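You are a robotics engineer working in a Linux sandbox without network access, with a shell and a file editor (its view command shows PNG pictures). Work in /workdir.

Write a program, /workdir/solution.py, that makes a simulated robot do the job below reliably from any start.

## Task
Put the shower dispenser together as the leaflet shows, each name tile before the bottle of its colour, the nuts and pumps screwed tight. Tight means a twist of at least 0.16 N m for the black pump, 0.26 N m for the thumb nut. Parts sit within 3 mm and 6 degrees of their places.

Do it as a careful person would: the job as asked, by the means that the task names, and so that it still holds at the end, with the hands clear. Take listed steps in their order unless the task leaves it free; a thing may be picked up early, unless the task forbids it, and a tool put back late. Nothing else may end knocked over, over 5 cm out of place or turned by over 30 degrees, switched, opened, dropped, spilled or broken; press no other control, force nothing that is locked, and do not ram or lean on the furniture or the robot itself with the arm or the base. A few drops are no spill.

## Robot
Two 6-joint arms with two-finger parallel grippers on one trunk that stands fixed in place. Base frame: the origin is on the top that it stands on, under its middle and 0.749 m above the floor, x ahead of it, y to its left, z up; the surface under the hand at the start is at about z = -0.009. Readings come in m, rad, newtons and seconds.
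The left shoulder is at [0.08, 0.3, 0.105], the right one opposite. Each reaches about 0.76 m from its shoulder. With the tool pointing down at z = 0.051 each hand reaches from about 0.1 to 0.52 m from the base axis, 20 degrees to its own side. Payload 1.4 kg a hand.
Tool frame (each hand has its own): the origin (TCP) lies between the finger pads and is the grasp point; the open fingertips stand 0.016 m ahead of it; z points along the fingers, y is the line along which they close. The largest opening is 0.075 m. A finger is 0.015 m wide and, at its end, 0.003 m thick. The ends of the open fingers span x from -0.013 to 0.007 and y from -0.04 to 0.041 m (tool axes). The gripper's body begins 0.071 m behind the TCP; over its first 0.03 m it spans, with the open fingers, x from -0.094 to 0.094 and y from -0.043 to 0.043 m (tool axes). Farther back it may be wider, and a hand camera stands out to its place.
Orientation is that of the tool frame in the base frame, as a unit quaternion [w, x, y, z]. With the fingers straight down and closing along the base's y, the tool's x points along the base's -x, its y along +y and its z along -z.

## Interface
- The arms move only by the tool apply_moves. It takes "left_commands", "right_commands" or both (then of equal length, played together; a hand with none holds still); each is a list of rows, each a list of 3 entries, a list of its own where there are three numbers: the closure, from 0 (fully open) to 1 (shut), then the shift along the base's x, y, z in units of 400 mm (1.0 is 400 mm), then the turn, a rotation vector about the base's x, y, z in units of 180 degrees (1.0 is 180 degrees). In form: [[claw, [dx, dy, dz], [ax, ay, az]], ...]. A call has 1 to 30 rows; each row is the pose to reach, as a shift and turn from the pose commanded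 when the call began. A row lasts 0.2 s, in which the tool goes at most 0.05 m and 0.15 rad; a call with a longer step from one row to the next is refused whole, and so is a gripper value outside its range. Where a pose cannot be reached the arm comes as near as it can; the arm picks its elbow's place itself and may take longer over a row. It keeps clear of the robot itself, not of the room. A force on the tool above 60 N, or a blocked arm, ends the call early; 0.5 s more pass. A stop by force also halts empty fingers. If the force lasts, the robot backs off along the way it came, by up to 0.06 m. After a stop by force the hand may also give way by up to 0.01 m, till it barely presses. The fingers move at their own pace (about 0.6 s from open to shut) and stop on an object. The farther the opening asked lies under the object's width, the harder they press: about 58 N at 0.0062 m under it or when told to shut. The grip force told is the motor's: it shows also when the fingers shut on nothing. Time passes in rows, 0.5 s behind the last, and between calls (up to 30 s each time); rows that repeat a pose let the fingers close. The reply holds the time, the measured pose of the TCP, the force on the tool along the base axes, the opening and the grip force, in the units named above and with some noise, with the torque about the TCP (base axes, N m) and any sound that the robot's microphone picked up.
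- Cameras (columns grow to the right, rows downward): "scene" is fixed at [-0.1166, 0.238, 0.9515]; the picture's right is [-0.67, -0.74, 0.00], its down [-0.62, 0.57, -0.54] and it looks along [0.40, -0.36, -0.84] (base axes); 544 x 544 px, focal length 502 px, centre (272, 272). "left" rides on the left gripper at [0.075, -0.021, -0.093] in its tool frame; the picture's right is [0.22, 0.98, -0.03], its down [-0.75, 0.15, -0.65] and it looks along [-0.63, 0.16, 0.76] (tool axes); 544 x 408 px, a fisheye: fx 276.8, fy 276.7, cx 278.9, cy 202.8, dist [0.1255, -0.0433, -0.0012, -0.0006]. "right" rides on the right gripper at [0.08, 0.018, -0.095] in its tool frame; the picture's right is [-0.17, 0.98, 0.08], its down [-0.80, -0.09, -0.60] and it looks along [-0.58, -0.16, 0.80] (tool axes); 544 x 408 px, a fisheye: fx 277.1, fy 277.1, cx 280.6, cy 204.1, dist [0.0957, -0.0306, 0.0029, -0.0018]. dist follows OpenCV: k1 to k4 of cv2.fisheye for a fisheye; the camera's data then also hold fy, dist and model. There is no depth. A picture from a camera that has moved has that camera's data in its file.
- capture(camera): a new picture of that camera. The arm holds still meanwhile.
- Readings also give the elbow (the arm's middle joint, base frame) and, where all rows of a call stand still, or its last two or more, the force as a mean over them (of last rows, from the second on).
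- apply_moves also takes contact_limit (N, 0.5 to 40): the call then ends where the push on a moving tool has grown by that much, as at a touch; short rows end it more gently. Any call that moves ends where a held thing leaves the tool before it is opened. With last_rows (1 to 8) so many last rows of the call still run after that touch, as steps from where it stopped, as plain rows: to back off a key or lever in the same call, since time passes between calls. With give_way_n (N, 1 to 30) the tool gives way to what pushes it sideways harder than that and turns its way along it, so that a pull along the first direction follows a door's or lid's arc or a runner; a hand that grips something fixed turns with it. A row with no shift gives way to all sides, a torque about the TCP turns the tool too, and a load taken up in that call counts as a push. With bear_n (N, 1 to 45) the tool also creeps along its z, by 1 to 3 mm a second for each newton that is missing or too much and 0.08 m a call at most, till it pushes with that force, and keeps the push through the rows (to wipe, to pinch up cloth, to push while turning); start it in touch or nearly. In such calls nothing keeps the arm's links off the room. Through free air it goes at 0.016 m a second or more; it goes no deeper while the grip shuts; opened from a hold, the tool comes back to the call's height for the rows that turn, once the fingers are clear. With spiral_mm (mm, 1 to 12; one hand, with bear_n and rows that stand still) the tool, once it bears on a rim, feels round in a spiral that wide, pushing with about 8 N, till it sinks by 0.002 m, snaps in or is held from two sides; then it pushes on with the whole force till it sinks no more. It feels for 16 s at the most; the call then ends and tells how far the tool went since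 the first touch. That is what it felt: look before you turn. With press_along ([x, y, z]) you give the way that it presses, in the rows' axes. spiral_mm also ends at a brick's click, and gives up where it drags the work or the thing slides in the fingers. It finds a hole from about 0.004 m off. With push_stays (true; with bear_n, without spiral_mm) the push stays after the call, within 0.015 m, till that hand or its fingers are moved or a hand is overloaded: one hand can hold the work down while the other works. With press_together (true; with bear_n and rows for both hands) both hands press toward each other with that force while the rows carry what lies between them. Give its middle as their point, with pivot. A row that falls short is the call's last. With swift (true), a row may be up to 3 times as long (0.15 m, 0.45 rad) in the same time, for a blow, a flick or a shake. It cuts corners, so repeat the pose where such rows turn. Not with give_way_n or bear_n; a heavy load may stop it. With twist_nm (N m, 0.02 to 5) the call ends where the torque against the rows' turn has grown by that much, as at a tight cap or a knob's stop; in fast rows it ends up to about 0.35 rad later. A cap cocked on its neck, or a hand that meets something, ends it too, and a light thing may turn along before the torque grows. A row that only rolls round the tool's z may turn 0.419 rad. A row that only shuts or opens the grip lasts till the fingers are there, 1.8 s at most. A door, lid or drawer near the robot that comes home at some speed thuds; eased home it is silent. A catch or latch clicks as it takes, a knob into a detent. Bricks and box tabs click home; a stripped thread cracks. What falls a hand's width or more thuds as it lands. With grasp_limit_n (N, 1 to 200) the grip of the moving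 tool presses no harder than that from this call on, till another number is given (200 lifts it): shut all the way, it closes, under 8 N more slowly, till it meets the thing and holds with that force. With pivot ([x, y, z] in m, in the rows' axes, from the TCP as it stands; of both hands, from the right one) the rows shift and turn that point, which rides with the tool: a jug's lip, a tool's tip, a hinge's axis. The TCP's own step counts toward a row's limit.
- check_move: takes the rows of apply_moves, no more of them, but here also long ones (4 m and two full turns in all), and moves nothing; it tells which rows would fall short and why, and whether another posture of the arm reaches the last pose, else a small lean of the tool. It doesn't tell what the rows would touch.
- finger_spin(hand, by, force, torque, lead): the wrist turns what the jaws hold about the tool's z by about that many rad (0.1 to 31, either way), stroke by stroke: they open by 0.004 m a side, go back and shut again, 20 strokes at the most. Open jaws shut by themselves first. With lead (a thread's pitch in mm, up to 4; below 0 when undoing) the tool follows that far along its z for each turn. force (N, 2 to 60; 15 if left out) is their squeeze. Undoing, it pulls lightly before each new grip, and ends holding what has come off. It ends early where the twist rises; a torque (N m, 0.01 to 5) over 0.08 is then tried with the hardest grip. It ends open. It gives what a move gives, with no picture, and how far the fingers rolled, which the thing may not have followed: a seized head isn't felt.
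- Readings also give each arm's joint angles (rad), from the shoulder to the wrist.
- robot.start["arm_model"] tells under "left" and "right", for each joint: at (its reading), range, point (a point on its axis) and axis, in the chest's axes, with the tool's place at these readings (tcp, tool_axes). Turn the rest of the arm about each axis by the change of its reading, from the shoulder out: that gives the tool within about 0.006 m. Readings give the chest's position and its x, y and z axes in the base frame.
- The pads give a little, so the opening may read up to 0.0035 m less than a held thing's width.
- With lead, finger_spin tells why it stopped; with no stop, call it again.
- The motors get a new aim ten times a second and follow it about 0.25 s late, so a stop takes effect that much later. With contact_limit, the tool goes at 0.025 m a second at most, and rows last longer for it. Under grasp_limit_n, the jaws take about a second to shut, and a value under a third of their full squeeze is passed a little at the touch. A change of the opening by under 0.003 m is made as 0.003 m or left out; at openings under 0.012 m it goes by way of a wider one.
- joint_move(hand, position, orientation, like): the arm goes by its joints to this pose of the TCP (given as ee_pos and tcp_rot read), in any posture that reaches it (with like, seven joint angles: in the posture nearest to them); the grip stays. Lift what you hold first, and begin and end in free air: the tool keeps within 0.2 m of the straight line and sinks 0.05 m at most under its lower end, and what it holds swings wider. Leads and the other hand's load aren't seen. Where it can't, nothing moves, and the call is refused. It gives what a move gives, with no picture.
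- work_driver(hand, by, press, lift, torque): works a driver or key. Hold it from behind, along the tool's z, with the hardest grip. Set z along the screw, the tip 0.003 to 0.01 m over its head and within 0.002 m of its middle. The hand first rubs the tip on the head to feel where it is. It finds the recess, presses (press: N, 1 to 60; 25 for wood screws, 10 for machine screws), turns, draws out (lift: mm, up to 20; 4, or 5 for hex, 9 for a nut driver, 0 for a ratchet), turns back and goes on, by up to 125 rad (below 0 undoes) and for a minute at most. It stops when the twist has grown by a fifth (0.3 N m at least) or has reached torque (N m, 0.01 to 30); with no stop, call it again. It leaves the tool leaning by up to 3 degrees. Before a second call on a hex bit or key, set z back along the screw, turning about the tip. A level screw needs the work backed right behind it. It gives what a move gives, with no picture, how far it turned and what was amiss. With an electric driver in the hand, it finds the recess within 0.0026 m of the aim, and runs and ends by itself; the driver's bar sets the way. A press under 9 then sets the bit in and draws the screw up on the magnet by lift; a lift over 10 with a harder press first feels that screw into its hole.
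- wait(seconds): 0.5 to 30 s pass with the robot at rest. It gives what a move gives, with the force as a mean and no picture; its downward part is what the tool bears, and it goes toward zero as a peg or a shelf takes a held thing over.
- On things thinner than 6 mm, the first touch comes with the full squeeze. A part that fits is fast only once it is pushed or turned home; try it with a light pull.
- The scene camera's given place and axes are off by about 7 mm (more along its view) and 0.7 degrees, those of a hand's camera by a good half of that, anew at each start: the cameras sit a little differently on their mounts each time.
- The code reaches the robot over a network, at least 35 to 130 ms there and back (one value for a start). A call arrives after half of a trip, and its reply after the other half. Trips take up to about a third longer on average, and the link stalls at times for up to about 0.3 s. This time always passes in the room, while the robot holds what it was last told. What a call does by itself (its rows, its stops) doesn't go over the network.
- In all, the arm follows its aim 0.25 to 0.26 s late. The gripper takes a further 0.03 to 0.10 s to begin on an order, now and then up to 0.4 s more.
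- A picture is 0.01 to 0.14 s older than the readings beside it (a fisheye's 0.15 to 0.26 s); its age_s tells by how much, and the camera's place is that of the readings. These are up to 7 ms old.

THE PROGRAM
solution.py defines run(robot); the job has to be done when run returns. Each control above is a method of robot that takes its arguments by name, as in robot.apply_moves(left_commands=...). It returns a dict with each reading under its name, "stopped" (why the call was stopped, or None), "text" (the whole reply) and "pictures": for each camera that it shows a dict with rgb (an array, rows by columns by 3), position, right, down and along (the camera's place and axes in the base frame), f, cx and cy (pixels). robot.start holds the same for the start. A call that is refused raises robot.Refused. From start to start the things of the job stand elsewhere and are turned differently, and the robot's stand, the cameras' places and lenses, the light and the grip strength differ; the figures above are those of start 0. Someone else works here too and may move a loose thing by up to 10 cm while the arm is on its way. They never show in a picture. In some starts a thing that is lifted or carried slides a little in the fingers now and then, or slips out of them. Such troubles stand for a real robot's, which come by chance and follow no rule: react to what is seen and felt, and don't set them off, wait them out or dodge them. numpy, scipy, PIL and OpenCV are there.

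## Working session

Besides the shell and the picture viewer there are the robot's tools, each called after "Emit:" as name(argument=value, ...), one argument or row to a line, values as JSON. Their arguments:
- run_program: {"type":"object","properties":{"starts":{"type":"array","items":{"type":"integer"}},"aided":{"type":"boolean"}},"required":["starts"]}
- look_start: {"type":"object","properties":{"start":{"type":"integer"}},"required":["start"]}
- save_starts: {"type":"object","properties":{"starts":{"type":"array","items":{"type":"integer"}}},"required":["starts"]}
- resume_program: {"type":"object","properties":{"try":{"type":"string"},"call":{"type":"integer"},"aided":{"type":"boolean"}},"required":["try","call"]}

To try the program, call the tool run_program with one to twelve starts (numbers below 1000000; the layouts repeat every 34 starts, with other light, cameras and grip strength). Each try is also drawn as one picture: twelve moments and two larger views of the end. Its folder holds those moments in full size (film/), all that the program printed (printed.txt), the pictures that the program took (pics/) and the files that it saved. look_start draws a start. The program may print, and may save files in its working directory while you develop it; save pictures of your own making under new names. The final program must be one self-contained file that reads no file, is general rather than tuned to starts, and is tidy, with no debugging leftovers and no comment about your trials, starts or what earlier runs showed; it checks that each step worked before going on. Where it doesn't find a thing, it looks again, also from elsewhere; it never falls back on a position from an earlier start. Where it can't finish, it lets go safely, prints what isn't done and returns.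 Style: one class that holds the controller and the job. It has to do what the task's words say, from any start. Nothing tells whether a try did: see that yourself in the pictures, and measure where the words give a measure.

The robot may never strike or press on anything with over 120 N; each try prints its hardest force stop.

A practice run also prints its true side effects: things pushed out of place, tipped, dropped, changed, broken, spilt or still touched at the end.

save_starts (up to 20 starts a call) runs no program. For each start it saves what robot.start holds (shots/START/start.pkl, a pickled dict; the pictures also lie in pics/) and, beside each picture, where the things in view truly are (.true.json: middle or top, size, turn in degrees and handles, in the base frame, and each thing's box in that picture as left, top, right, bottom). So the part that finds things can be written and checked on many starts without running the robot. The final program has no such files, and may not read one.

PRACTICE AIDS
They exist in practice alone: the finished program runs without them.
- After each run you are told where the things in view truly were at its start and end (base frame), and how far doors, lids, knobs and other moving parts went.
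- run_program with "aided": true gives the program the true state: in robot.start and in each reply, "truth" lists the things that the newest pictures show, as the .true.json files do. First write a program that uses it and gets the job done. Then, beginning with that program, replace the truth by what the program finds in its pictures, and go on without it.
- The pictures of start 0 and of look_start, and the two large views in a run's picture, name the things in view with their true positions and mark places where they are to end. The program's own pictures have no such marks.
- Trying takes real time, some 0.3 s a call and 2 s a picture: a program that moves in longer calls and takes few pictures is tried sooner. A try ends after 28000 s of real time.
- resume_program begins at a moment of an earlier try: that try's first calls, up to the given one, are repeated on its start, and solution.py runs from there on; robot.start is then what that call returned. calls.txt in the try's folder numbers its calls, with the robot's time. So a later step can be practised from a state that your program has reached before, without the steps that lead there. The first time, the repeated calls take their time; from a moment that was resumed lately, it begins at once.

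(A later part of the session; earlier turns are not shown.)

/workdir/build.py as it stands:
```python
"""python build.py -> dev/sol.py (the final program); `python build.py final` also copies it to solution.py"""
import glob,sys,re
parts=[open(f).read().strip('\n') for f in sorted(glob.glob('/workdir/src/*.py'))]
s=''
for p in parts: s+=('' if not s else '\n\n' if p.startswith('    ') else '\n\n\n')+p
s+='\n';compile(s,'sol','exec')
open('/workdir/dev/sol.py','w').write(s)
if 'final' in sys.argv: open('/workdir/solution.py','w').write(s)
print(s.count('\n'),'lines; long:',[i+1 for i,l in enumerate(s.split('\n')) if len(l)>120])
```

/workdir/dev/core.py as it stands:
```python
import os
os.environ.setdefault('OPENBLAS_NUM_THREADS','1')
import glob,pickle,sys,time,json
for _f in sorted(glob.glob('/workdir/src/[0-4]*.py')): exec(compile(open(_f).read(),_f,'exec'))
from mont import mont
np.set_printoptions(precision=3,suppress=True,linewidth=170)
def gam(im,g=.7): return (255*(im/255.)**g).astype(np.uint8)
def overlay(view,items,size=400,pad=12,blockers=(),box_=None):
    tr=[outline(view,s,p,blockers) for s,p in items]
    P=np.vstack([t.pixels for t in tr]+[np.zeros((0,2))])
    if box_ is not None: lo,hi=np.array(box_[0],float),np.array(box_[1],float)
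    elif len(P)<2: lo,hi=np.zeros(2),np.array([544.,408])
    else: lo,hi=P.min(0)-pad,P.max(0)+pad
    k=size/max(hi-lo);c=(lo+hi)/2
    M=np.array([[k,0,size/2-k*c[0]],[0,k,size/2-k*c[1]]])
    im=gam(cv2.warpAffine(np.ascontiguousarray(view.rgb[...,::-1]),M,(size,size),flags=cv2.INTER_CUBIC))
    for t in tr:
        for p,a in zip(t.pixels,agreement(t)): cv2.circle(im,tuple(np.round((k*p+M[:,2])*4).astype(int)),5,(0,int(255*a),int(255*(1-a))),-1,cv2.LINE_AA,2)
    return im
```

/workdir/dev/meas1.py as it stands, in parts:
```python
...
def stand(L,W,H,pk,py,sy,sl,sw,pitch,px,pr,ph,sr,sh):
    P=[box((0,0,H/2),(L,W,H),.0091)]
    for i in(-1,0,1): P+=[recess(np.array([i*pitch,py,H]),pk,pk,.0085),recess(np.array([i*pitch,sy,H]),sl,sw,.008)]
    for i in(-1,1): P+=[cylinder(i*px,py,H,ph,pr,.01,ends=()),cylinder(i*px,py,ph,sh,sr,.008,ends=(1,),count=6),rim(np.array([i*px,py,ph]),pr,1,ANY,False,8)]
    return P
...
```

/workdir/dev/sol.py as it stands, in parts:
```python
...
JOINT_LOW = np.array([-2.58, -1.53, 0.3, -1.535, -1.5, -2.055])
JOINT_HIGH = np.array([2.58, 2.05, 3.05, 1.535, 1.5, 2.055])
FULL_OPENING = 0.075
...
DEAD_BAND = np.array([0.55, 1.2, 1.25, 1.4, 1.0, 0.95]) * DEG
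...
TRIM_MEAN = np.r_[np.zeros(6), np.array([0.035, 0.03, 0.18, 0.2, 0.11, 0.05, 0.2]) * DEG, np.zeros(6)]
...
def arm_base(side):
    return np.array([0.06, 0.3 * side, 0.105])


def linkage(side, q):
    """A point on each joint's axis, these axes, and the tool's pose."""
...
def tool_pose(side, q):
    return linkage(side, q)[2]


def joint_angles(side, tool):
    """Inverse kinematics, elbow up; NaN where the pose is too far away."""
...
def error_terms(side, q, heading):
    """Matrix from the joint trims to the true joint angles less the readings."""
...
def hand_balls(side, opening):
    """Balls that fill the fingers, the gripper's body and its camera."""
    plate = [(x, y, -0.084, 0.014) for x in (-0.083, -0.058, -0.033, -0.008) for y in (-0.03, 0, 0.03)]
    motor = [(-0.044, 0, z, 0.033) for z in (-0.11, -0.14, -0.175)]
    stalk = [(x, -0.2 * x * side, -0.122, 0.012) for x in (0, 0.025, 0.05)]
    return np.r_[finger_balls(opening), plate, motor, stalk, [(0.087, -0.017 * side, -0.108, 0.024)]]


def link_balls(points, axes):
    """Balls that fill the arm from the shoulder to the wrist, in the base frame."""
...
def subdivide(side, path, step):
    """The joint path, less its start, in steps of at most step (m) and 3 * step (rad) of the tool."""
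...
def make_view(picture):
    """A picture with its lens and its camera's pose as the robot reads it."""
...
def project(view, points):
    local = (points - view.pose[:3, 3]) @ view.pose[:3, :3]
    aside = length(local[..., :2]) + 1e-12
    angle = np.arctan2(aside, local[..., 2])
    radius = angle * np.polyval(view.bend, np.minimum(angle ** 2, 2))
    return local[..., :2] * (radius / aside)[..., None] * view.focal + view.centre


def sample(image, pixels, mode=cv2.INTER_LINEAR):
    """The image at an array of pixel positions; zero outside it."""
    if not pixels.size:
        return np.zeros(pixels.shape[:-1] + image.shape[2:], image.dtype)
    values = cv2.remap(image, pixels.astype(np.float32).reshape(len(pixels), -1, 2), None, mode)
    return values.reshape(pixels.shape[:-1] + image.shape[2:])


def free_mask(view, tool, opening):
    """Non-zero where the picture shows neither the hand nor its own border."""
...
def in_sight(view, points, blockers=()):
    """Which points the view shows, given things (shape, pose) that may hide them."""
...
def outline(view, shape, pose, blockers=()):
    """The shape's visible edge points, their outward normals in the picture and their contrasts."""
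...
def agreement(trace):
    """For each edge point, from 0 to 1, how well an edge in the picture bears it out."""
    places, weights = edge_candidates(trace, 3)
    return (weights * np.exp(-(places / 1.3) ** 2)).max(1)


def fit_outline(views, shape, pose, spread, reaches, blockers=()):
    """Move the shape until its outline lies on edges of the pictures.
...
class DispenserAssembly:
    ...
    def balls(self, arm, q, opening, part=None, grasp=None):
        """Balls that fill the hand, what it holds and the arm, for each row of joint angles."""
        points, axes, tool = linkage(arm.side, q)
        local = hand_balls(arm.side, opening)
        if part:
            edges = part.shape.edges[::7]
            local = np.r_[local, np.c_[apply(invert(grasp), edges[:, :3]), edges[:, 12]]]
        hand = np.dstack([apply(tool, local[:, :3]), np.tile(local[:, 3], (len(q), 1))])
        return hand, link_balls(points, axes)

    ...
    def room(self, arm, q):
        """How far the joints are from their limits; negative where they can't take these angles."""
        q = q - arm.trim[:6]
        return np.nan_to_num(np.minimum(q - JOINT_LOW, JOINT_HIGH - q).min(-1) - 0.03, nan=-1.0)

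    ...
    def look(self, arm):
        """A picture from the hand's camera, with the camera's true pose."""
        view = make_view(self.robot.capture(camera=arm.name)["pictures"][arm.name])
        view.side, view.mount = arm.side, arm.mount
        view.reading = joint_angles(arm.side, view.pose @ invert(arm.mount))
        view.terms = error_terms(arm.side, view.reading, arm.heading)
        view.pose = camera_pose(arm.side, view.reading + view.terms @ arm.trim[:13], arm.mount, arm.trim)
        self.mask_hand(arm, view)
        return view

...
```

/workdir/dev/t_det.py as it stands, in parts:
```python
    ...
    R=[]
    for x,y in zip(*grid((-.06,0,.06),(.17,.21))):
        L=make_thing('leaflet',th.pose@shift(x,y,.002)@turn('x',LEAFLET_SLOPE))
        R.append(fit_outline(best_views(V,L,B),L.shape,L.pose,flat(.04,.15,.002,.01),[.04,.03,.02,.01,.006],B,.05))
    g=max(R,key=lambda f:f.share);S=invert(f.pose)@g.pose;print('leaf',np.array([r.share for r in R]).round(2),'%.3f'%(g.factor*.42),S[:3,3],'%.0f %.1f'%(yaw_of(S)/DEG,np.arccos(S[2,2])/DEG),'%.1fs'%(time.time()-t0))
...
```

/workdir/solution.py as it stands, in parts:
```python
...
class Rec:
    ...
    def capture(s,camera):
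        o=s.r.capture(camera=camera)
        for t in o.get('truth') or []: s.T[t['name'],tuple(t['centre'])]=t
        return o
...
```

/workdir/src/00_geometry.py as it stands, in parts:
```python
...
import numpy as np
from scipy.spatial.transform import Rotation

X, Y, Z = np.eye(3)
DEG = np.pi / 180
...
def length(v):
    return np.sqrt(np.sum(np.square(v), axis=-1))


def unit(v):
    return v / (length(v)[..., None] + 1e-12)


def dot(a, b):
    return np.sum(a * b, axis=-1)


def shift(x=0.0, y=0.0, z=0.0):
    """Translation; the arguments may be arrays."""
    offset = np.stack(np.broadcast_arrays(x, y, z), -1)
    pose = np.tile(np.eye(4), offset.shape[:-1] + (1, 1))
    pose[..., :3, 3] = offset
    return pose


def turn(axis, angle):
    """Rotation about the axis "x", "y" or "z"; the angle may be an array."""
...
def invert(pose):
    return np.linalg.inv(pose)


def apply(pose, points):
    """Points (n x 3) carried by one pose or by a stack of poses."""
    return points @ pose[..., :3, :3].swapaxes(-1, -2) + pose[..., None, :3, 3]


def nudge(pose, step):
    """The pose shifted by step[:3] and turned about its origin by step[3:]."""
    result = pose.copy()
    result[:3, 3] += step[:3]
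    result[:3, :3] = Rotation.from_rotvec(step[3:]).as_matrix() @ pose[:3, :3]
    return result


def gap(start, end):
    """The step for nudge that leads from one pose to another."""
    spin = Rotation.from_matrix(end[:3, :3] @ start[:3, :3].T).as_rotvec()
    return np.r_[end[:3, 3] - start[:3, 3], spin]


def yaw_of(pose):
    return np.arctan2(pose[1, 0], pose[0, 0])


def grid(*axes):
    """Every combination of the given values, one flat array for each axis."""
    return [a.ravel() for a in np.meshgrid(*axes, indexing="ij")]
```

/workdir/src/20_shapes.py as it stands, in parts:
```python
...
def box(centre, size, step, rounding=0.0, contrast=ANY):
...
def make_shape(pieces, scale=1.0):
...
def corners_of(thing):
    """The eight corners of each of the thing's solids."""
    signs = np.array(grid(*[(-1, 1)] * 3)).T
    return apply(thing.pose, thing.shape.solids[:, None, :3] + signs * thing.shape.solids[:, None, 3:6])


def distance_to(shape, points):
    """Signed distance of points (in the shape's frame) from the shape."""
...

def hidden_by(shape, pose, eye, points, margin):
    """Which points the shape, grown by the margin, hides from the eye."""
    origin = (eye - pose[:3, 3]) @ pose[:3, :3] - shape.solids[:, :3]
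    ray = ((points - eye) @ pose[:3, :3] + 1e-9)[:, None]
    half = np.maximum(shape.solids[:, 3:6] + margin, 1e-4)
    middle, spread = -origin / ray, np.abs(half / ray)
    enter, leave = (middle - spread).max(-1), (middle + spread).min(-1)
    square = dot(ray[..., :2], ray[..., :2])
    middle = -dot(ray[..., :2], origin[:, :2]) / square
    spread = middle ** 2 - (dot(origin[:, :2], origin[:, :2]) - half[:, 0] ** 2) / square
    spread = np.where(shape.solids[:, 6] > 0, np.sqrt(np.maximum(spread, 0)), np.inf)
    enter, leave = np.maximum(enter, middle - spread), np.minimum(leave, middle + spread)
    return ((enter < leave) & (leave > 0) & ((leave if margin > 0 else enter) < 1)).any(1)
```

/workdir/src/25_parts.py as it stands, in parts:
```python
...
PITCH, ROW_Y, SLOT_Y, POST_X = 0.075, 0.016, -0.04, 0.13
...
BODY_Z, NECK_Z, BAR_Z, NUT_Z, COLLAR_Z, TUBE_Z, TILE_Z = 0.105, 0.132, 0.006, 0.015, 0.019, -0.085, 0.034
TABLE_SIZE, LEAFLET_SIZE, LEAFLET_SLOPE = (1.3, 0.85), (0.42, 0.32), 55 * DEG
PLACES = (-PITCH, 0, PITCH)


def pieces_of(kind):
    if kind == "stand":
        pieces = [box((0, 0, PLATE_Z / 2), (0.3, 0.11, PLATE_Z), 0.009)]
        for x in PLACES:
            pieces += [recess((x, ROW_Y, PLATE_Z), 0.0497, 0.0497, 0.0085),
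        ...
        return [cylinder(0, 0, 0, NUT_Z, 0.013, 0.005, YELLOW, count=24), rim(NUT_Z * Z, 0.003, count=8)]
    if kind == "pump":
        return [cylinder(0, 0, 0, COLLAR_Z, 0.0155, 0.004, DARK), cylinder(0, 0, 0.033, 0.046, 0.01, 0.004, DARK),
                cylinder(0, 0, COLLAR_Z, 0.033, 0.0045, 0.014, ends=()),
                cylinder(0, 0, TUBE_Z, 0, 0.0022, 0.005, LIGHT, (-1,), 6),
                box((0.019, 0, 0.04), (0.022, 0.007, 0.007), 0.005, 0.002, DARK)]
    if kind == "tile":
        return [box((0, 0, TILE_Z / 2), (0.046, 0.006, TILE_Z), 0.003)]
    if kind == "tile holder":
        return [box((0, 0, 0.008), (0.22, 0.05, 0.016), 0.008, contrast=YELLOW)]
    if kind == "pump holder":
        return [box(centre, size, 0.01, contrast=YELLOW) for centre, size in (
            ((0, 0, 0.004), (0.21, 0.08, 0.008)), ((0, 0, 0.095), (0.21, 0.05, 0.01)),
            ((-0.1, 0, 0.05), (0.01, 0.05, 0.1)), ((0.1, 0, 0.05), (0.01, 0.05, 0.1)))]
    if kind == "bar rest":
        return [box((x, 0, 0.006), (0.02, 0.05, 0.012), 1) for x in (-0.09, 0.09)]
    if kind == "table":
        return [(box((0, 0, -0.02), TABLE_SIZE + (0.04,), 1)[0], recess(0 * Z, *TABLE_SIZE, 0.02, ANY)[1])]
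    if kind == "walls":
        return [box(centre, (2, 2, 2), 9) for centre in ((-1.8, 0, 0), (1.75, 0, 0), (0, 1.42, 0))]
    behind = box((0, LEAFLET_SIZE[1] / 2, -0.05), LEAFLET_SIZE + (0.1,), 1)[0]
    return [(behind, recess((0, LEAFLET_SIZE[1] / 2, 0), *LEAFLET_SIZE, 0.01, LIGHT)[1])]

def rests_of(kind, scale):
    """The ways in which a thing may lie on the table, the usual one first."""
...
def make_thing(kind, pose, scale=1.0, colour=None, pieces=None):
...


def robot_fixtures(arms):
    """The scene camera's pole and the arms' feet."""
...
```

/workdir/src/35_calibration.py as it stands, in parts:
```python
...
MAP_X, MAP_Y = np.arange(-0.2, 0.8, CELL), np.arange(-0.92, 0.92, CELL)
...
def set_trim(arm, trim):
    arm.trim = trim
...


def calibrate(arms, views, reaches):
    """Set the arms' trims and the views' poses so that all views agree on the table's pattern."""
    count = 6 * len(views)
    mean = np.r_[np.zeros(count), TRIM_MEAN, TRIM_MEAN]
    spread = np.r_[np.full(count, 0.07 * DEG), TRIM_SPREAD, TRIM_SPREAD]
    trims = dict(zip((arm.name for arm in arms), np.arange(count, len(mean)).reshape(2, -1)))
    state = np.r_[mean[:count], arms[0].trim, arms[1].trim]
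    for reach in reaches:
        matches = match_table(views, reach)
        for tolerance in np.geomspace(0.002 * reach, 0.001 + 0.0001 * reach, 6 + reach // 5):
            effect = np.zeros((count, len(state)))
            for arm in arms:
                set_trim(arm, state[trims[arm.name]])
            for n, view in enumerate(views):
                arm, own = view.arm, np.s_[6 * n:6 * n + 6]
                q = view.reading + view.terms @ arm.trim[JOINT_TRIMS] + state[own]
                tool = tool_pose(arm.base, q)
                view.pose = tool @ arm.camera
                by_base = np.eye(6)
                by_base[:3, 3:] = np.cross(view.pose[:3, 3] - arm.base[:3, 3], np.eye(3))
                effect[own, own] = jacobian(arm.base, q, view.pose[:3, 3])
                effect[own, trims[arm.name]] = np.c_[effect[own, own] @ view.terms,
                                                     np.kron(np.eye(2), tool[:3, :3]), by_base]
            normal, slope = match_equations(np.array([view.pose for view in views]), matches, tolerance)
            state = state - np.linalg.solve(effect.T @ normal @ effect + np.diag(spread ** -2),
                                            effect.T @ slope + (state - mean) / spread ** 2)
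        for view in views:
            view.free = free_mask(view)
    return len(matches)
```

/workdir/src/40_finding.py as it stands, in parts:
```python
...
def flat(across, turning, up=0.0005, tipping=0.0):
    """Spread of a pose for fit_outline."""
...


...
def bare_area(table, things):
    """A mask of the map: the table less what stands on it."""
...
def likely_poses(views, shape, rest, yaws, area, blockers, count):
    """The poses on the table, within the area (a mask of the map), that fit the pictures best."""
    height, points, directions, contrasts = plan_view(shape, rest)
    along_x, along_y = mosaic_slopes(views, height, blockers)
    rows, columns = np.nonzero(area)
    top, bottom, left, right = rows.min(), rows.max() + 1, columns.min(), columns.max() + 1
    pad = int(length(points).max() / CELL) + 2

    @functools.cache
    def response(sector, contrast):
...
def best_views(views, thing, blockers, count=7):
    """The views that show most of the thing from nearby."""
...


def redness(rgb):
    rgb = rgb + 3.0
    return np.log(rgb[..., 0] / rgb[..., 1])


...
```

View /workdir/v/a.jpg

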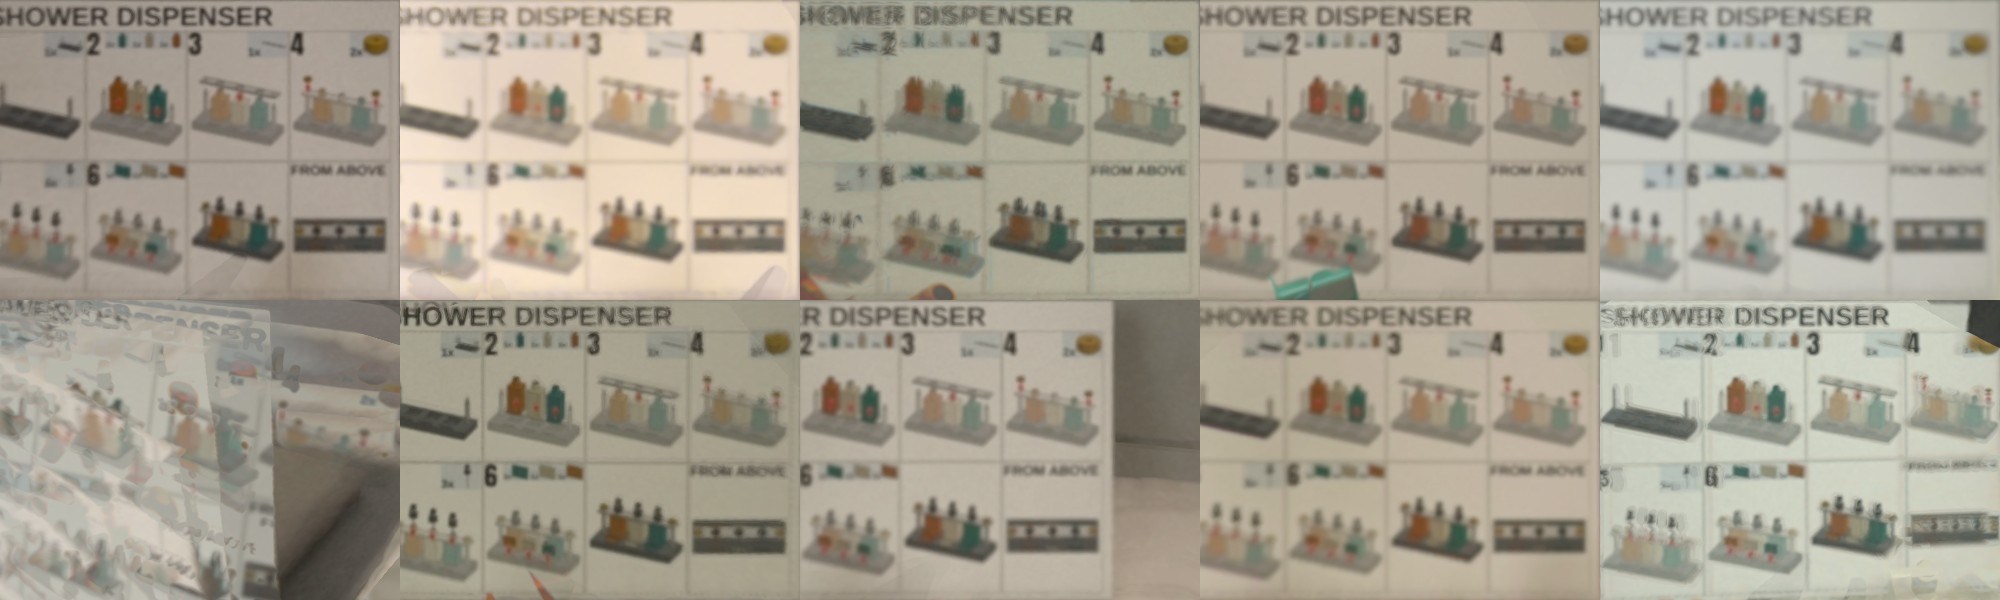

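```bash
cd /workdir && sed -i 's/(0.42, 0.32), 55 \* DEG/(0.42, 0.3), 60 * DEG/' src/25_parts.py && cd dev && sed -i 's/grid((-.06,0,.06),(.17,.21))/grid((-.08,0,.08),(.12,.17,.22))/; s/shift(x,y,.002)/shift(x,y,.007)/; s/\[.04,.03,.02,.01,.006\]/[.06,.04,.03,.02,.01,.006]/; s/^mont(ims,5,.*/mont(ims,5,"..\/v\/a.jpg",scale=.7)/' t_det.py && python t_det.py 34 35 36 37 38 39 40 42 43 45
```

```text
34 table 0.49 1.001 stand [ 0.    -0.042] 0 1.6s leaf [0.78 0.78 0.81 0.44 0.44 0.43 0.37 0.32 0.26] 0.408 [-0.099  0.17   0.009] 5 59.8 2.5s
35 table 0.56 0.996 stand [-0.003 -0.055] -4 1.6s leaf [0.49 0.51 0.23 0.94 0.94 0.94 0.94 0.47 0.48] 0.396 [0.006 0.183 0.005] 2 59.9 2.5s
36 table 0.47 1.006 stand [-0.034 -0.02 ] 6 1.4s leaf [0.76 0.73 0.37 0.34 0.17 0.26 0.28 0.34 0.2 ] 0.453 [-0.087  0.151  0.009] -2 60.1 2.3s
37 table 0.57 0.999 stand [-0.012 -0.029] 2 1.5s leaf [0.45 0.45 0.37 0.91 0.87 0.86 0.92 0.86 0.87] 0.409 [0.042 0.175 0.006] -2 60.0 2.3s
38 table 0.54 0.997 stand [ 0.003 -0.032] -0 1.5s leaf [0.11 0.48 0.49 0.16 0.82 0.81 0.82 0.81 0.8 ] 0.390 [0.055 0.187 0.008] -2 60.1 2.3s
39 table 0.53 0.989 stand [ 0.018 -0.028] 5 1.6s leaf [0.83 0.2  0.18 0.34 0.12 0.11 0.39 0.13 0.1 ] 0.405 [-0.115  0.122  0.005] -5 59.7 2.5s
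40 table 0.53 0.993 stand [ 0.005 -0.037] -0 1.5s leaf [0.45 0.37 0.22 0.72 0.64 0.68 0.36 0.45 0.17] 0.452 [-0.009  0.181  0.004] 2 60.2 2.3s
42 table 0.54 0.998 stand [ 0.002 -0.042] -0 1.5s leaf [0.85 0.84 0.33 0.51 0.49 0.52 0.42 0.39 0.38] 0.450 [-0.11   0.165  0.009] 6 60.2 2.3s
43 table 0.52 0.994 stand [ 0.045 -0.019] -18 1.5s leaf [0.91 0.91 0.91 0.26 0.91 0.91 0.1  0.48 0.49] 0.403 [-0.054  0.206  0.008] -2 60.1 2.5s
45 table 0.53 0.990 stand [ 0.004 -0.038] -0 1.6s leaf [0.27 0.28 0.29 0.82 0.83 0.29 0.33 0.32 0.28] 0.443 [-0.01   0.125  0.009] -1 60.4 2.5s
```

View /workdir/v/a.jpg

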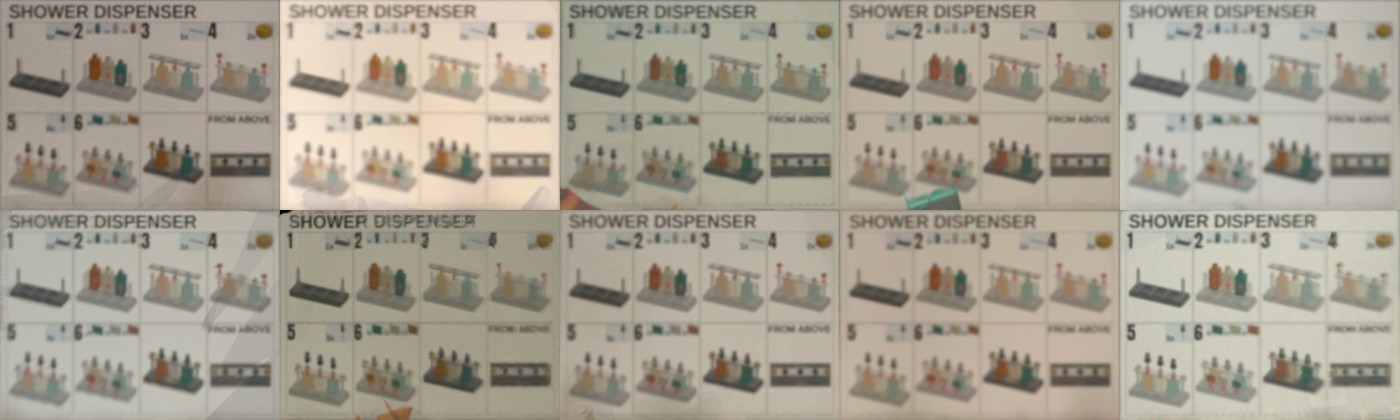

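```bash
cd /workdir
python - <<'E'
p='/workdir/src/40_finding.py';s=open(p).read()
s=s[:s.index('def redness(rgb)')]+'''def fit_leaflet(views, table, blockers):
    """The best fit of the leaflet, which stands in the far half of the table."""
    guesses = [make_thing("leaflet", table.pose @ shift(x, y, 0.007) @ turn("x", LEAFLET_SLOPE))
               for x, y in zip(*grid(np.linspace(-0.18, 0.18, 7), (0.1, 0.15, 0.2, 0.25)))]
    return max((fit_outline(best_views(views, guess, blockers), guess.shape, guess.pose, flat(0.04, 0.15, 0.002, 0.005),
                            (0.06, 0.04, 0.03, 0.02, 0.01, 0.006), blockers, 0.05) for guess in guesses),
               key=lambda fit: fit.share)


def best_roll(views, thing, blockers):
    """The thing's pose, turned about its own axis to where it fits the views best."""
    poses = thing.pose @ turn("z", np.arange(0, 360, 12) * DEG)
    return max(poses, key=lambda pose: sum((agreement(outline(v, thing.shape, pose, blockers)) - 0.25).sum()
                                           for v in views))


def redness_at(views, points, blockers):
    """A number that is high for orange, near zero for cream and low for teal."""
    seen = np.vstack([sample(v.rgb, project(v, points))[in_sight(v, points, blockers)] for v in views]) + 3.0
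    return np.median(np.log(seen[:, 0] / seen[:, 1])) if len(seen) else 0.0


def colour_of(views, thing, blockers):
    points = thing.shape.centre + np.array([(-0.4, 0, 0.2), (0, 0, 0.25), (0.4, 0, 0.2)]) * thing.shape.high
    redness = redness_at(views, apply(thing.pose, points), blockers)
    return "orange" if redness > 0.35 else "teal" if redness < -0.2 else "cream"


def colour_order(views, leaflet, blockers):
    """The colours of the bottles from left to right, as step 2 of the leaflet shows them."""
    spots = apply(leaflet.pose, LEAFLET_BOTTLES * leaflet.shape.high)
    ranks = np.argsort(np.argsort([redness_at(views, spot[None], blockers) for spot in spots]))
    return [("teal", "cream", "orange")[rank] for rank in ranks]
'''
open(p,'w').write(s)
p='/workdir/src/25_parts.py';s=open(p).read()
s=s.replace('''PLACES = (-PITCH, 0, PITCH)
''','''PLACES = (-PITCH, 0, PITCH)
# Where step 2 shows the three bottles, in parts of the leaflet's half width and of its height.
LEAFLET_BOTTLES = np.array([(-0.32, 0.685, 0), (-0.228, 0.675, 0), (-0.135, 0.665, 0)])
# For each kind of thing: how many there are, and what share of its outline must be seen.
STOCK = {"stand": (1, 0.55), "pump holder": (1, 0.2), "tile holder": (1, 0.35), "bar": (1, 0.56),
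         "bottle": (3, 0.42), "tile": (3, 0.35), "pump": (3, 0.38), "nut": (2, 0.33)}
''')
open(p,'w').write(s)
p='/workdir/src/35_calibration.py';s=open(p).read()
s=s.replace('''def calibrate(''','''def read_joints(reply, name, base):
    """The joint angles that belong to the tool's pose as it is read, which is finer than their own reading."""
    pose = shift(*reply[name + "_ee_pos"])
    pose[:3, :3] = Rotation.from_quat(np.roll(reply[name + "_tcp_rot"], -1)).as_matrix()
    return joint_angles(base, pose)


def make_arm(start, name, side):
    base = shift(0.06, 0.3 * side, 0.105)
    reading = read_joints(start, name, base)
    arm = Record(name=name, side=side, stated_base=base, reading=reading, command=reading, heading=0.0, closure=0.0,
                 stated_camera=invert(tool_pose(base, reading)) @ make_view(start["pictures"][name]).pose,
                 part=None, grasp=None)
    set_trim(arm, TRIM_MEAN)
    return arm


def calibrate(''')
open(p,'w').write(s)
E
python - <<'E'
import sys;sys.path.insert(0,'/workdir/dev')
import sol
print(sol.arm_base(1))
E
cat > src/50_motion.py <<'E'
# ---------------------------------------------------------------- the job

PARKED = np.array([0, -0.65, 1.7, 1.35, 0, 0])
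# Postures (shoulder to roll) that keep the hand high and near its base, and the swings to look from.
SURVEY = (((-0.1, 1.3, 1.45, -0.8, 1.9), (-1.4, -0.7, 0, 0.7, 1.4)), ((-0.5, 1.9, 1.45, -1.2, 1.7), (1.2, 0, -1.2)),
          ((-0.3, 1.45, 1.45, 0, 0), (-0.8, 0, 0.8)), ((-0.5, 1.9, 1.45, 1.2, -1.7), (1.2, 0, -1.2)),
          ((-0.1, 1.3, 1.45, 0.8, -1.9), (-1.4, -0.7, 0, 0.7, 1.4)))


class DispenserAssembly:
    """Controls both arms and does the job. A step that doesn't work raises RuntimeError."""

    def __init__(self, robot):
        self.robot = robot
        self.random = np.random.default_rng(0)
        self.arms = [make_arm(robot.start, "left", 1), make_arm(robot.start, "right", -1)]
        self.things = []
        self.stand = self.table = self.colours = self.reply = None
        self.scale = 1.0
        self.read(robot.start)

    # ------------------------------------------------------------ moving

    def read(self, reply):
        """Take in the readings and work out where the hands truly are."""
        self.reply = reply
        for arm in self.arms:
            reading = read_joints(reply, arm.name, arm.stated_base)
            arm.heading = np.clip(arm.heading + (reading[0] - arm.reading[0]) / TRIM_MEAN[10], -1, 1)
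            arm.reading = reading
            arm.q = reading + self.error(arm, reading)
            arm.tool = tool_pose(arm.base, arm.q)
            arm.opening = reply[arm.name + "_gripper_width"]
            if arm.part:
                arm.part.pose = arm.tool @ invert(arm.grasp)

    def error(self, arm, q):
        return error_terms(q, arm.heading) @ arm.trim[JOINT_TRIMS]

    def send(self, arm, aims, **options):
        """Command these true joint angles, one row for each."""
        if not np.isfinite(aims).all():
            raise RuntimeError("a pose is out of reach")
        commands = np.clip([q - self.error(arm, q) for q in aims], JOINT_LOW, JOINT_HIGH)
        commands = subdivide([arm.command, *commands], 0.048)
        for first in range(0, len(commands), 30):
            origin, batch = tool_pose(arm.stated_base, arm.command), commands[first:first + 30]
            steps = [gap(origin, pose) for pose in tool_pose(arm.stated_base, batch)]
            rows = [[arm.closure, (step[:3] / 0.4).tolist(), (step[3:] / np.pi).tolist()] for step in steps]
            self.read(self.robot.apply_moves(**{arm.name + "_commands": rows}, **options))
            arm.command = batch[-1]
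            if self.reply["stopped"]:
                arm.command = arm.reading
                raise RuntimeError(self.reply["stopped"])

    def follow(self, arm, aims):
        """Move through these joint angles, each joint's command leading by its friction."""
        lead = 0.8 * DEAD_BAND * np.tanh(np.diff([arm.q, *aims], axis=0) * len(aims) / 0.004)
        self.send(arm, [*(aims + lead), aims[-1] + lead[-1], aims[-1]])

    def glide(self, arm, goal, step=0.008):
        """Move the tool in a straight line, by step (m) in each row."""
        self.follow(arm, joint_angles(arm.base, between(arm.tool, goal, step)))

    def settle(self, arm, goal, tolerance=0.001, point=0 * Z):
        """Coax the joints through their friction until this point of the tool is where it should be."""
        target, gain = joint_angles(arm.base, goal), np.full(6, 1.2)
        for _ in range(7):
            miss = gap(arm.tool @ shift(*point), goal @ shift(*point))
            if length(miss * [1, 1, 0.5, 0.05, 0.05, 0.05]) < tolerance:
                return
            error = (target - arm.q) * (np.abs(target - arm.q) > 0.0015)
            self.send(arm, [target + error + np.sign(error) * gain * DEAD_BAND, target])
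            left = (target - arm.q) * error / (error ** 2 + 1e-12)
            gain += 0.15 * (left > 0.6) - 0.12 * (left < -0.3)

    def open_to(self, arm, opening, **options):
        arm.closure = float(np.clip(1 - opening / FULL_OPENING, 0, 1))
        self.send(arm, [arm.q], **options)
E
cat > src/55_paths.py <<'E'
    # ------------------------------------------------------------ keeping clear

    def other(self, arm):
        return self.arms[arm is self.arms[0]]

    def besides(self, *excepted):
        return [thing for thing in self.things if not any(thing is other for other in excepted)]

    def room(self, arm, q):
        """How far the joints are from their limits; negative where they can't take these angles."""
        points, axes, _ = linkage(shift(), q)
        outreach = dot(points[..., 4, :], np.cross(axes[..., 1, :], Z))
        q = q - arm.trim[:6]
        room = np.minimum(q - JOINT_LOW, JOINT_HIGH - q).min(-1) - 0.03
        return np.where(outreach > 0.06, room, -1.0)

    def balls(self, arm, q, opening):
        """Balls that fill the hand, what it holds and the arm, for each row of joint angles."""
        points, axes, tool = linkage(arm.base, q)
        local = hand_balls(arm.side, opening)
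        if arm.part:
            edges = arm.part.shape.edges[::7]
            local = np.r_[local, np.c_[apply(invert(arm.grasp), edges[:, :3]), edges[:, 12]]]
        hand = np.dstack([apply(tool, local[:, :3]), np.tile(local[:, 3], (len(q), 1))])
        return hand, link_balls(points, axes)

    def clearances(self, arm, q, opening, things):
        """For each row of joint angles, the distances (up to 0.04) to each thing, to both arms and to the table."""
        hand, links = self.balls(arm, q, opening)
        balls = np.concatenate([hand, links[:, 1:]], 1)
        columns = [clearance(balls, thing) for thing in things]
        other = self.other(arm)
        others = np.concatenate(self.balls(other, other.q[None], other.opening), 1)[:, np.r_[0, -18:0]]
        for first, second in ((hand[:, ::-3], links[:, :3]), (balls[:, np.r_[0:-18:4, -18:0]], others)):
            spacing = length(first[:, :, None, :3] - second[:, None, :, :3])
            columns.append((spacing - first[:, :, None, 3] - second[:, None, :, 3]).min((1, 2)))
        columns.append((balls[..., 2] - balls[..., 3]).min(1))
        return np.minimum(np.stack(columns, 1), 0.04)

    def route(self, arm, goal):
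        """A clear joint path to the goal: the shortest in a random road map, whose roads are tested as needed."""
        ends, things = np.array([arm.q, goal]), self.besides(arm.part)
        tightest = self.clearances(arm, ends, arm.opening, things) - 0.002
        least_room = min(0, self.room(arm, ends).min()) - 0.001

        def clear(q):
            away = length(tool_pose(arm.base, q)[:, None, :3, 3] - tool_pose(arm.base, ends)[:, :3, 3])
            margin = np.minimum((tightest + 0.12 * away[..., None]).min(1), 0.02)
            return (self.clearances(arm, q, arm.opening, things) > margin).all(1) & (self.room(arm, q) > least_room)

        for count in (0, 150, 400, 900):
            nodes = self.random.dirichlet([0.4] * 3, count) @ [*ends, PARKED]
            nodes += self.random.normal(size=(count, 6)) * self.random.uniform(0.03, 0.2 + count / 1500, (count, 1))
            nodes = np.r_[ends, nodes[clear(nodes)]]
            roads = length((nodes[:, None] - nodes) * [1, 1, 0.8, 0.6, 0.5, 0.3]) + 0.05
            roads, tested = roads ** (1 + count / 1000), set()
            for _ in range(1 + count // 2):
                path = shortest_way(roads)
                for a, b in set(zip(path, path[1:])) - tested:
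                    tested.add((a, b))
                    if not clear(subdivide(nodes[[a, b]], 0.008)).all():
                        roads[a, b] = roads[b, a] = 0
                        path = []
                if path:
                    return nodes[path]
        raise RuntimeError("there is no clear way for the %s arm" % arm.name)

    def travel(self, arm, goal):
        """Go to these joint angles by a clear way, slowly where it is tight."""
        if not self.other(arm).part and goal is not PARKED:
            self.park(self.other(arm))
        path, aims = self.route(arm, goal), []
        for leg in zip(path, path[1:]):
            steps = subdivide(leg, 0.004)
            free = self.clearances(arm, steps, arm.opening, self.besides(arm.part)).min(1)
            rows = np.cumsum(0.004 / np.clip(1.1 * np.minimum(free, 0.008 * np.arange(len(free), 0, -1)), 0.008, 1))
            aims.extend(steps[np.flatnonzero(np.diff(np.floor(rows), append=-1))])
        self.follow(arm, np.array(aims))

    def park(self, arm):
        if np.abs(arm.q - PARKED).max() > 0.1:
            self.travel(arm, PARKED)
E
cat > src/60_seeing.py <<'E'
    # ------------------------------------------------------------ seeing

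    def look(self, arm):
        """A picture from the hand's camera, with the camera's true pose."""
        view = make_view(self.robot.capture(camera=arm.name)["pictures"][arm.name])
        view.arm, view.opening = arm, arm.opening
        view.reading = joint_angles(arm.stated_base, view.pose @ invert(arm.stated_camera))
        view.terms = error_terms(view.reading, arm.heading)
        view.pose = tool_pose(arm.base, view.reading + view.terms @ arm.trim[JOINT_TRIMS]) @ arm.camera
        view.free = free_mask(view)
        return view

    def viewpoint(self, arm, point, distance, views, blockers):
        """Cost and joint angles of a good place to see the point from, unlike those of the given views."""
        around, tilt, far, roll, up, aside = self.random.uniform(
            (-np.pi, 0.1, 0.85, -np.pi, -0.45, -0.4), (np.pi, 1.1, 1.5, np.pi, -0.15, 0.4), (1500, 6)).T
        cameras = (shift(*point) @ turn("z", around) @ turn("y", tilt + np.pi) @ shift(z=-far * distance)
                   @ turn("z", roll) @ turn("x", up) @ turn("y", aside))
        q = joint_angles(arm.base, cameras @ invert(arm.camera))
        cost = far + (tilt - 0.5) ** 2 + 0.1 * length(q - arm.q)
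        for view in views:
            cost += np.maximum(0.7 - length(unit(cameras[:, :3, 3] - point) - unit(view.pose[:3, 3] - point)), 0)
        for thing in blockers:
            cost += 2 * hidden_by(thing.shape, thing.pose, point, cameras[:, :3, 3], 0.003)
        fit = np.flatnonzero(self.room(arm, q) > 0)
        fit = fit[self.clearances(arm, q[fit], arm.opening, self.things).min(1) > 0.025]
        return min(((cost[n], arm, q[n]) for n in fit), key=lambda option: option[0], default=(np.inf, arm, None))

    def look_at(self, point, distance, count, excepted=None, arms=None):
        """Pictures of the point from different sides."""
        views = []
        for _ in range(count):
            options = [self.viewpoint(arm, point, distance, views, self.besides(excepted)) for arm in arms or self.arms]
            _, arm, q = min(options, key=lambda option: option[0] + 0.4 * (length(option[1].q - PARKED) < 0.2))
            if q is not None:
                self.travel(arm, q)
                views.append(self.look(arm))
        return views

    def survey(self, views):
        """Add pictures of the table from high up, from all postures that the walls allow and that are new."""
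        for arm in self.arms:
            for q in (np.r_[swing, posture] for posture, swings in SURVEY for swing in swings):
                options = q - np.outer(np.arange(0, 0.6, 0.1), [arm.side, 0, 0, 0, 0, 0])
                for q in options[self.clearances(arm, options, arm.opening, self.things).min(1) > 0.025][:1]:
                    if all(view.arm is not arm or length(view.reading - q) > 0.3 for view in views):
                        self.travel(arm, q)
                        views.append(self.look(arm))

    def refit(self, views, thing, reaches=(0.006, 0.004, 0.003)):
        """Correct the pose of a thing that lies loose, and say what share of its outline is there."""
        blockers = self.besides(thing)
        views = best_views(views, thing, blockers)
        loose = thing.kind in ("pump", "bar", "tile")
        spread = flat(reaches[0], 0.15, 0.003 if loose else 0.001, 0.12 if thing.kind == "pump" else 0.005)
        fit = fit_outline(views, thing.shape, thing.pose, spread, reaches, blockers)
        if thing.kind == "pump" and len(views) > 1 and fit.share > 0.25:
            thing.pose = fit.pose
            fit = fit_outline(views, thing.shape, best_roll(views, thing, blockers), spread, reaches, blockers)
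        thing.pose = fit.pose
        return fit.share

    def measure_stand(self, views, stand, reaches):
        """Correct the stand's pose and size, and say what share of its outline is there."""
        blockers = self.besides(stand)
        fit = fit_outline(best_views(views, stand, blockers, 12), stand.shape, stand.pose, flat(0.005, 0.05),
                          reaches, blockers, 0.05)
        stand.pose, stand.shape = fit.pose, make_shape([(stand.shape.solids, stand.shape.edges)], fit.factor)
        return fit.share

    def all_of(self, kind):
        return [thing for thing in self.things if thing.kind == kind]

    def missing(self, kind):
        return STOCK[kind][0] - len(self.all_of(kind))

    def adopt(self, views, kind, poses):
        """Add things of this kind near those of the poses that the views bear out."""
        guesses = [make_thing(kind, pose, self.scale) for pose in poses]
        shares = [self.refit(views, guess) for guess in guesses]
        for share, guess in sorted(zip(shares, guesses), key=lambda pair: -pair[0]):
            core = np.r_[corners_of(guess)[0].mean(0), 0][None, None]
            taken = any(clearance(core, thing)[0] < 0.008 * (thing.kind == kind) for thing in self.things)
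            if share > STOCK[kind][1] and self.missing(kind) and not taken:
                if kind in ("bottle", "tile"):
                    guess.colour = colour_of(best_views(views, guess, self.things), guess, self.things)
                self.things.append(guess)

    def search(self, views, kind, ways=1):
        """Look through the views for what is missing of this kind, lying in its usual way or in more ways."""
        if kind == "tile":
            self.adopt(views, kind, [holder.pose @ self.scaled(x, 0, 0.006)
                                     for holder in self.all_of("tile holder") for x in PLACES])
        if self.missing(kind):
            shape, area = make_thing(kind, None, self.scale).shape, bare_area(self.table, self.things)
            self.adopt(views, kind, [pose for rest in rests_of(kind, self.scale)[:ways] for pose in likely_poses(
                views, shape, rest, (0, 2 * np.pi), area, self.things, 3 + 4 * self.missing(kind))])

    def scaled(self, x, y, z):
        return shift(x * self.scale, y * self.scale, z * self.scale)

    def find_stand(self, views):
        """Find the stand, and round it the table and the room that the arms may use."""
        self.things = robot_fixtures(self.arms)
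        area = bare_area(None, self.things)
        guesses = [make_thing("stand", pose, scale) for scale in (0.95, 1.05) for pose in likely_poses(
            views, make_thing("stand", None, scale).shape, shift(), FACING, area, self.things, 2)]
        shares = [self.measure_stand(views, guess, (0.012, 0.006, 0.004, 0.003)) for guess in guesses]
        if max(shares) < STOCK["stand"][1]:
            raise RuntimeError("the stand is not to be seen")
        self.stand, self.table = guesses[np.argmax(shares)], make_thing("table", None)
        area = np.hypot(MAP_X[:, None] - self.stand.pose[0, 3], MAP_Y - self.stand.pose[1, 3]) < 0.1
        self.table.pose = likely_poses(views, self.table.shape, shift(), FACING, area, self.things, 1)[0]
        self.things += [self.stand, make_thing("walls", self.table.pose)]

    def recalibrate(self, views):
        calibrate(self.arms, views, (8, 3))
        self.read(self.reply)
        self.measure_stand(views, self.stand, (0.008, 0.004, 0.002, 0.002))
        self.scale = self.stand.shape.radius / make_thing("stand", None).shape.radius

    def take_stock(self):
        """Calibrate the arms, read the leaflet and find all things."""
        sides = [box((0, side * 1.59, 0), (2, 2, 2), 9) for side in (1, -1)]
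        self.things, views = robot_fixtures(self.arms) + [make_thing("walls", shift(), pieces=sides)], []
        for arm in self.arms:
            path = np.array([arm.q, arm.q, arm.q, PARKED])
            path[1:3, 1:4] = (0, 1.3, 1.45), PARKED[1:4]
            self.follow(arm, subdivide(path, 0.04))
            self.open_to(arm, 0.013)
        self.survey(views)
        calibrate(self.arms, views, (32, 10))
        self.read(self.reply)
        self.find_stand(views)
        self.survey(views)
        self.recalibrate(views)
        fit = fit_leaflet(views, self.table, self.things)
        leaflet = make_thing("leaflet", fit.pose, fit.factor)
        self.colours = colour_order(best_views(views, leaflet, self.things), leaflet, self.things)
        self.things.append(leaflet)
        for kind in STOCK:
            self.search(views, kind, 1 + (kind == "pump holder"))
        self.things += [make_thing("bar rest", shift(*bar.pose[:2, 3]) @ turn("z", yaw_of(bar.pose)), self.scale)
                        for bar in self.all_of("bar")]
        for arm in self.arms[::-1]:
            for swing, reach in ((0.3, 0.3), (-0.2, 0.42), (-0.8, 0.42), (-0.9, 0.25)):
                spot = arm.base @ turn("z", swing * arm.side) @ shift(reach, 0, -0.1)
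                views += self.look_at(spot[:3, 3], 0.2, 2, arms=[arm])
        self.recalibrate(views)
        for thing in self.besides(self.stand):
            if thing.kind in STOCK:
                thing.shape = make_thing(thing.kind, None, self.scale).shape
                self.refit(views, thing, (0.008, 0.004, 0.003))
        return views
E
python - <<'E'
p='/workdir/src/00_geometry.py';s=open(p).read()
s=s.replace("from scipy.spatial.transform import Rotation\n","from scipy.sparse.csgraph import dijkstra\nfrom scipy.spatial.transform import Rotation\n")
s=s.replace('''def yaw_of(''','''def between(start, end, step):
    """Poses on the straight way from start (left out) to end, step (m) or 5 * step (rad) apart at most."""
    whole = gap(start, end)
    count = int(max(length(whole[:3]), length(whole[3:]) / 5) / step) + 1
    return np.array([nudge(start, whole * (n + 1) / count) for n in range(count)])


def yaw_of(''')
s+='''

def shortest_way(roads):
    """The nodes on the shortest way from node 0 to node 1, given the roads' lengths (0: no road)."""
    onward = dijkstra(roads.T.copy(), indices=1, return_predecessors=True)[1]
    way = [0]
    while way[-1] > 1 or len(way) == 1:
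        way.append(onward[way[-1]])
    return way if way[-1] == 1 else []
'''
open(p,'w').write(s)
p='/workdir/src/20_shapes.py';s=open(p).read()
s=s.replace('''def hidden_by(''','''def clearance(balls, thing):
    """For each row of balls (x, y, z, radius), its distance from the thing, if that is under 0.04."""
    shape, distance = thing.shape, np.full(balls.shape[:2], 0.04)
    local = (balls[..., :3] - thing.pose[:3, 3]) @ thing.pose[:3, :3]
    outside = np.abs(local - shape.centre) - (shape.high - shape.centre)
    near = np.maximum(np.maximum(outside[..., 0], outside[..., 1]), outside[..., 2]) < balls[..., 3] + 0.04
    if near.any():
        distance[near] = distance_to(shape, local[near]) - balls[near, 3]
    return distance.min(1)


def hidden_by(''')
open(p,'w').write(s)
p='/workdir/src/25_parts.py';s=open(p).read()
s=s.replace('''PLACES = (-PITCH, 0, PITCH)
''','''PLACES = (-PITCH, 0, PITCH)
# The range of turns in which a thing's front faces the robot.
FACING = (-165 * DEG, -15 * DEG)
''')
open(p,'w').write(s)
E
cp dev/sol.py dev/sol_old.py; python build.py
```

```text
[0.06  0.3   0.105]
1157 lines; long: []
```

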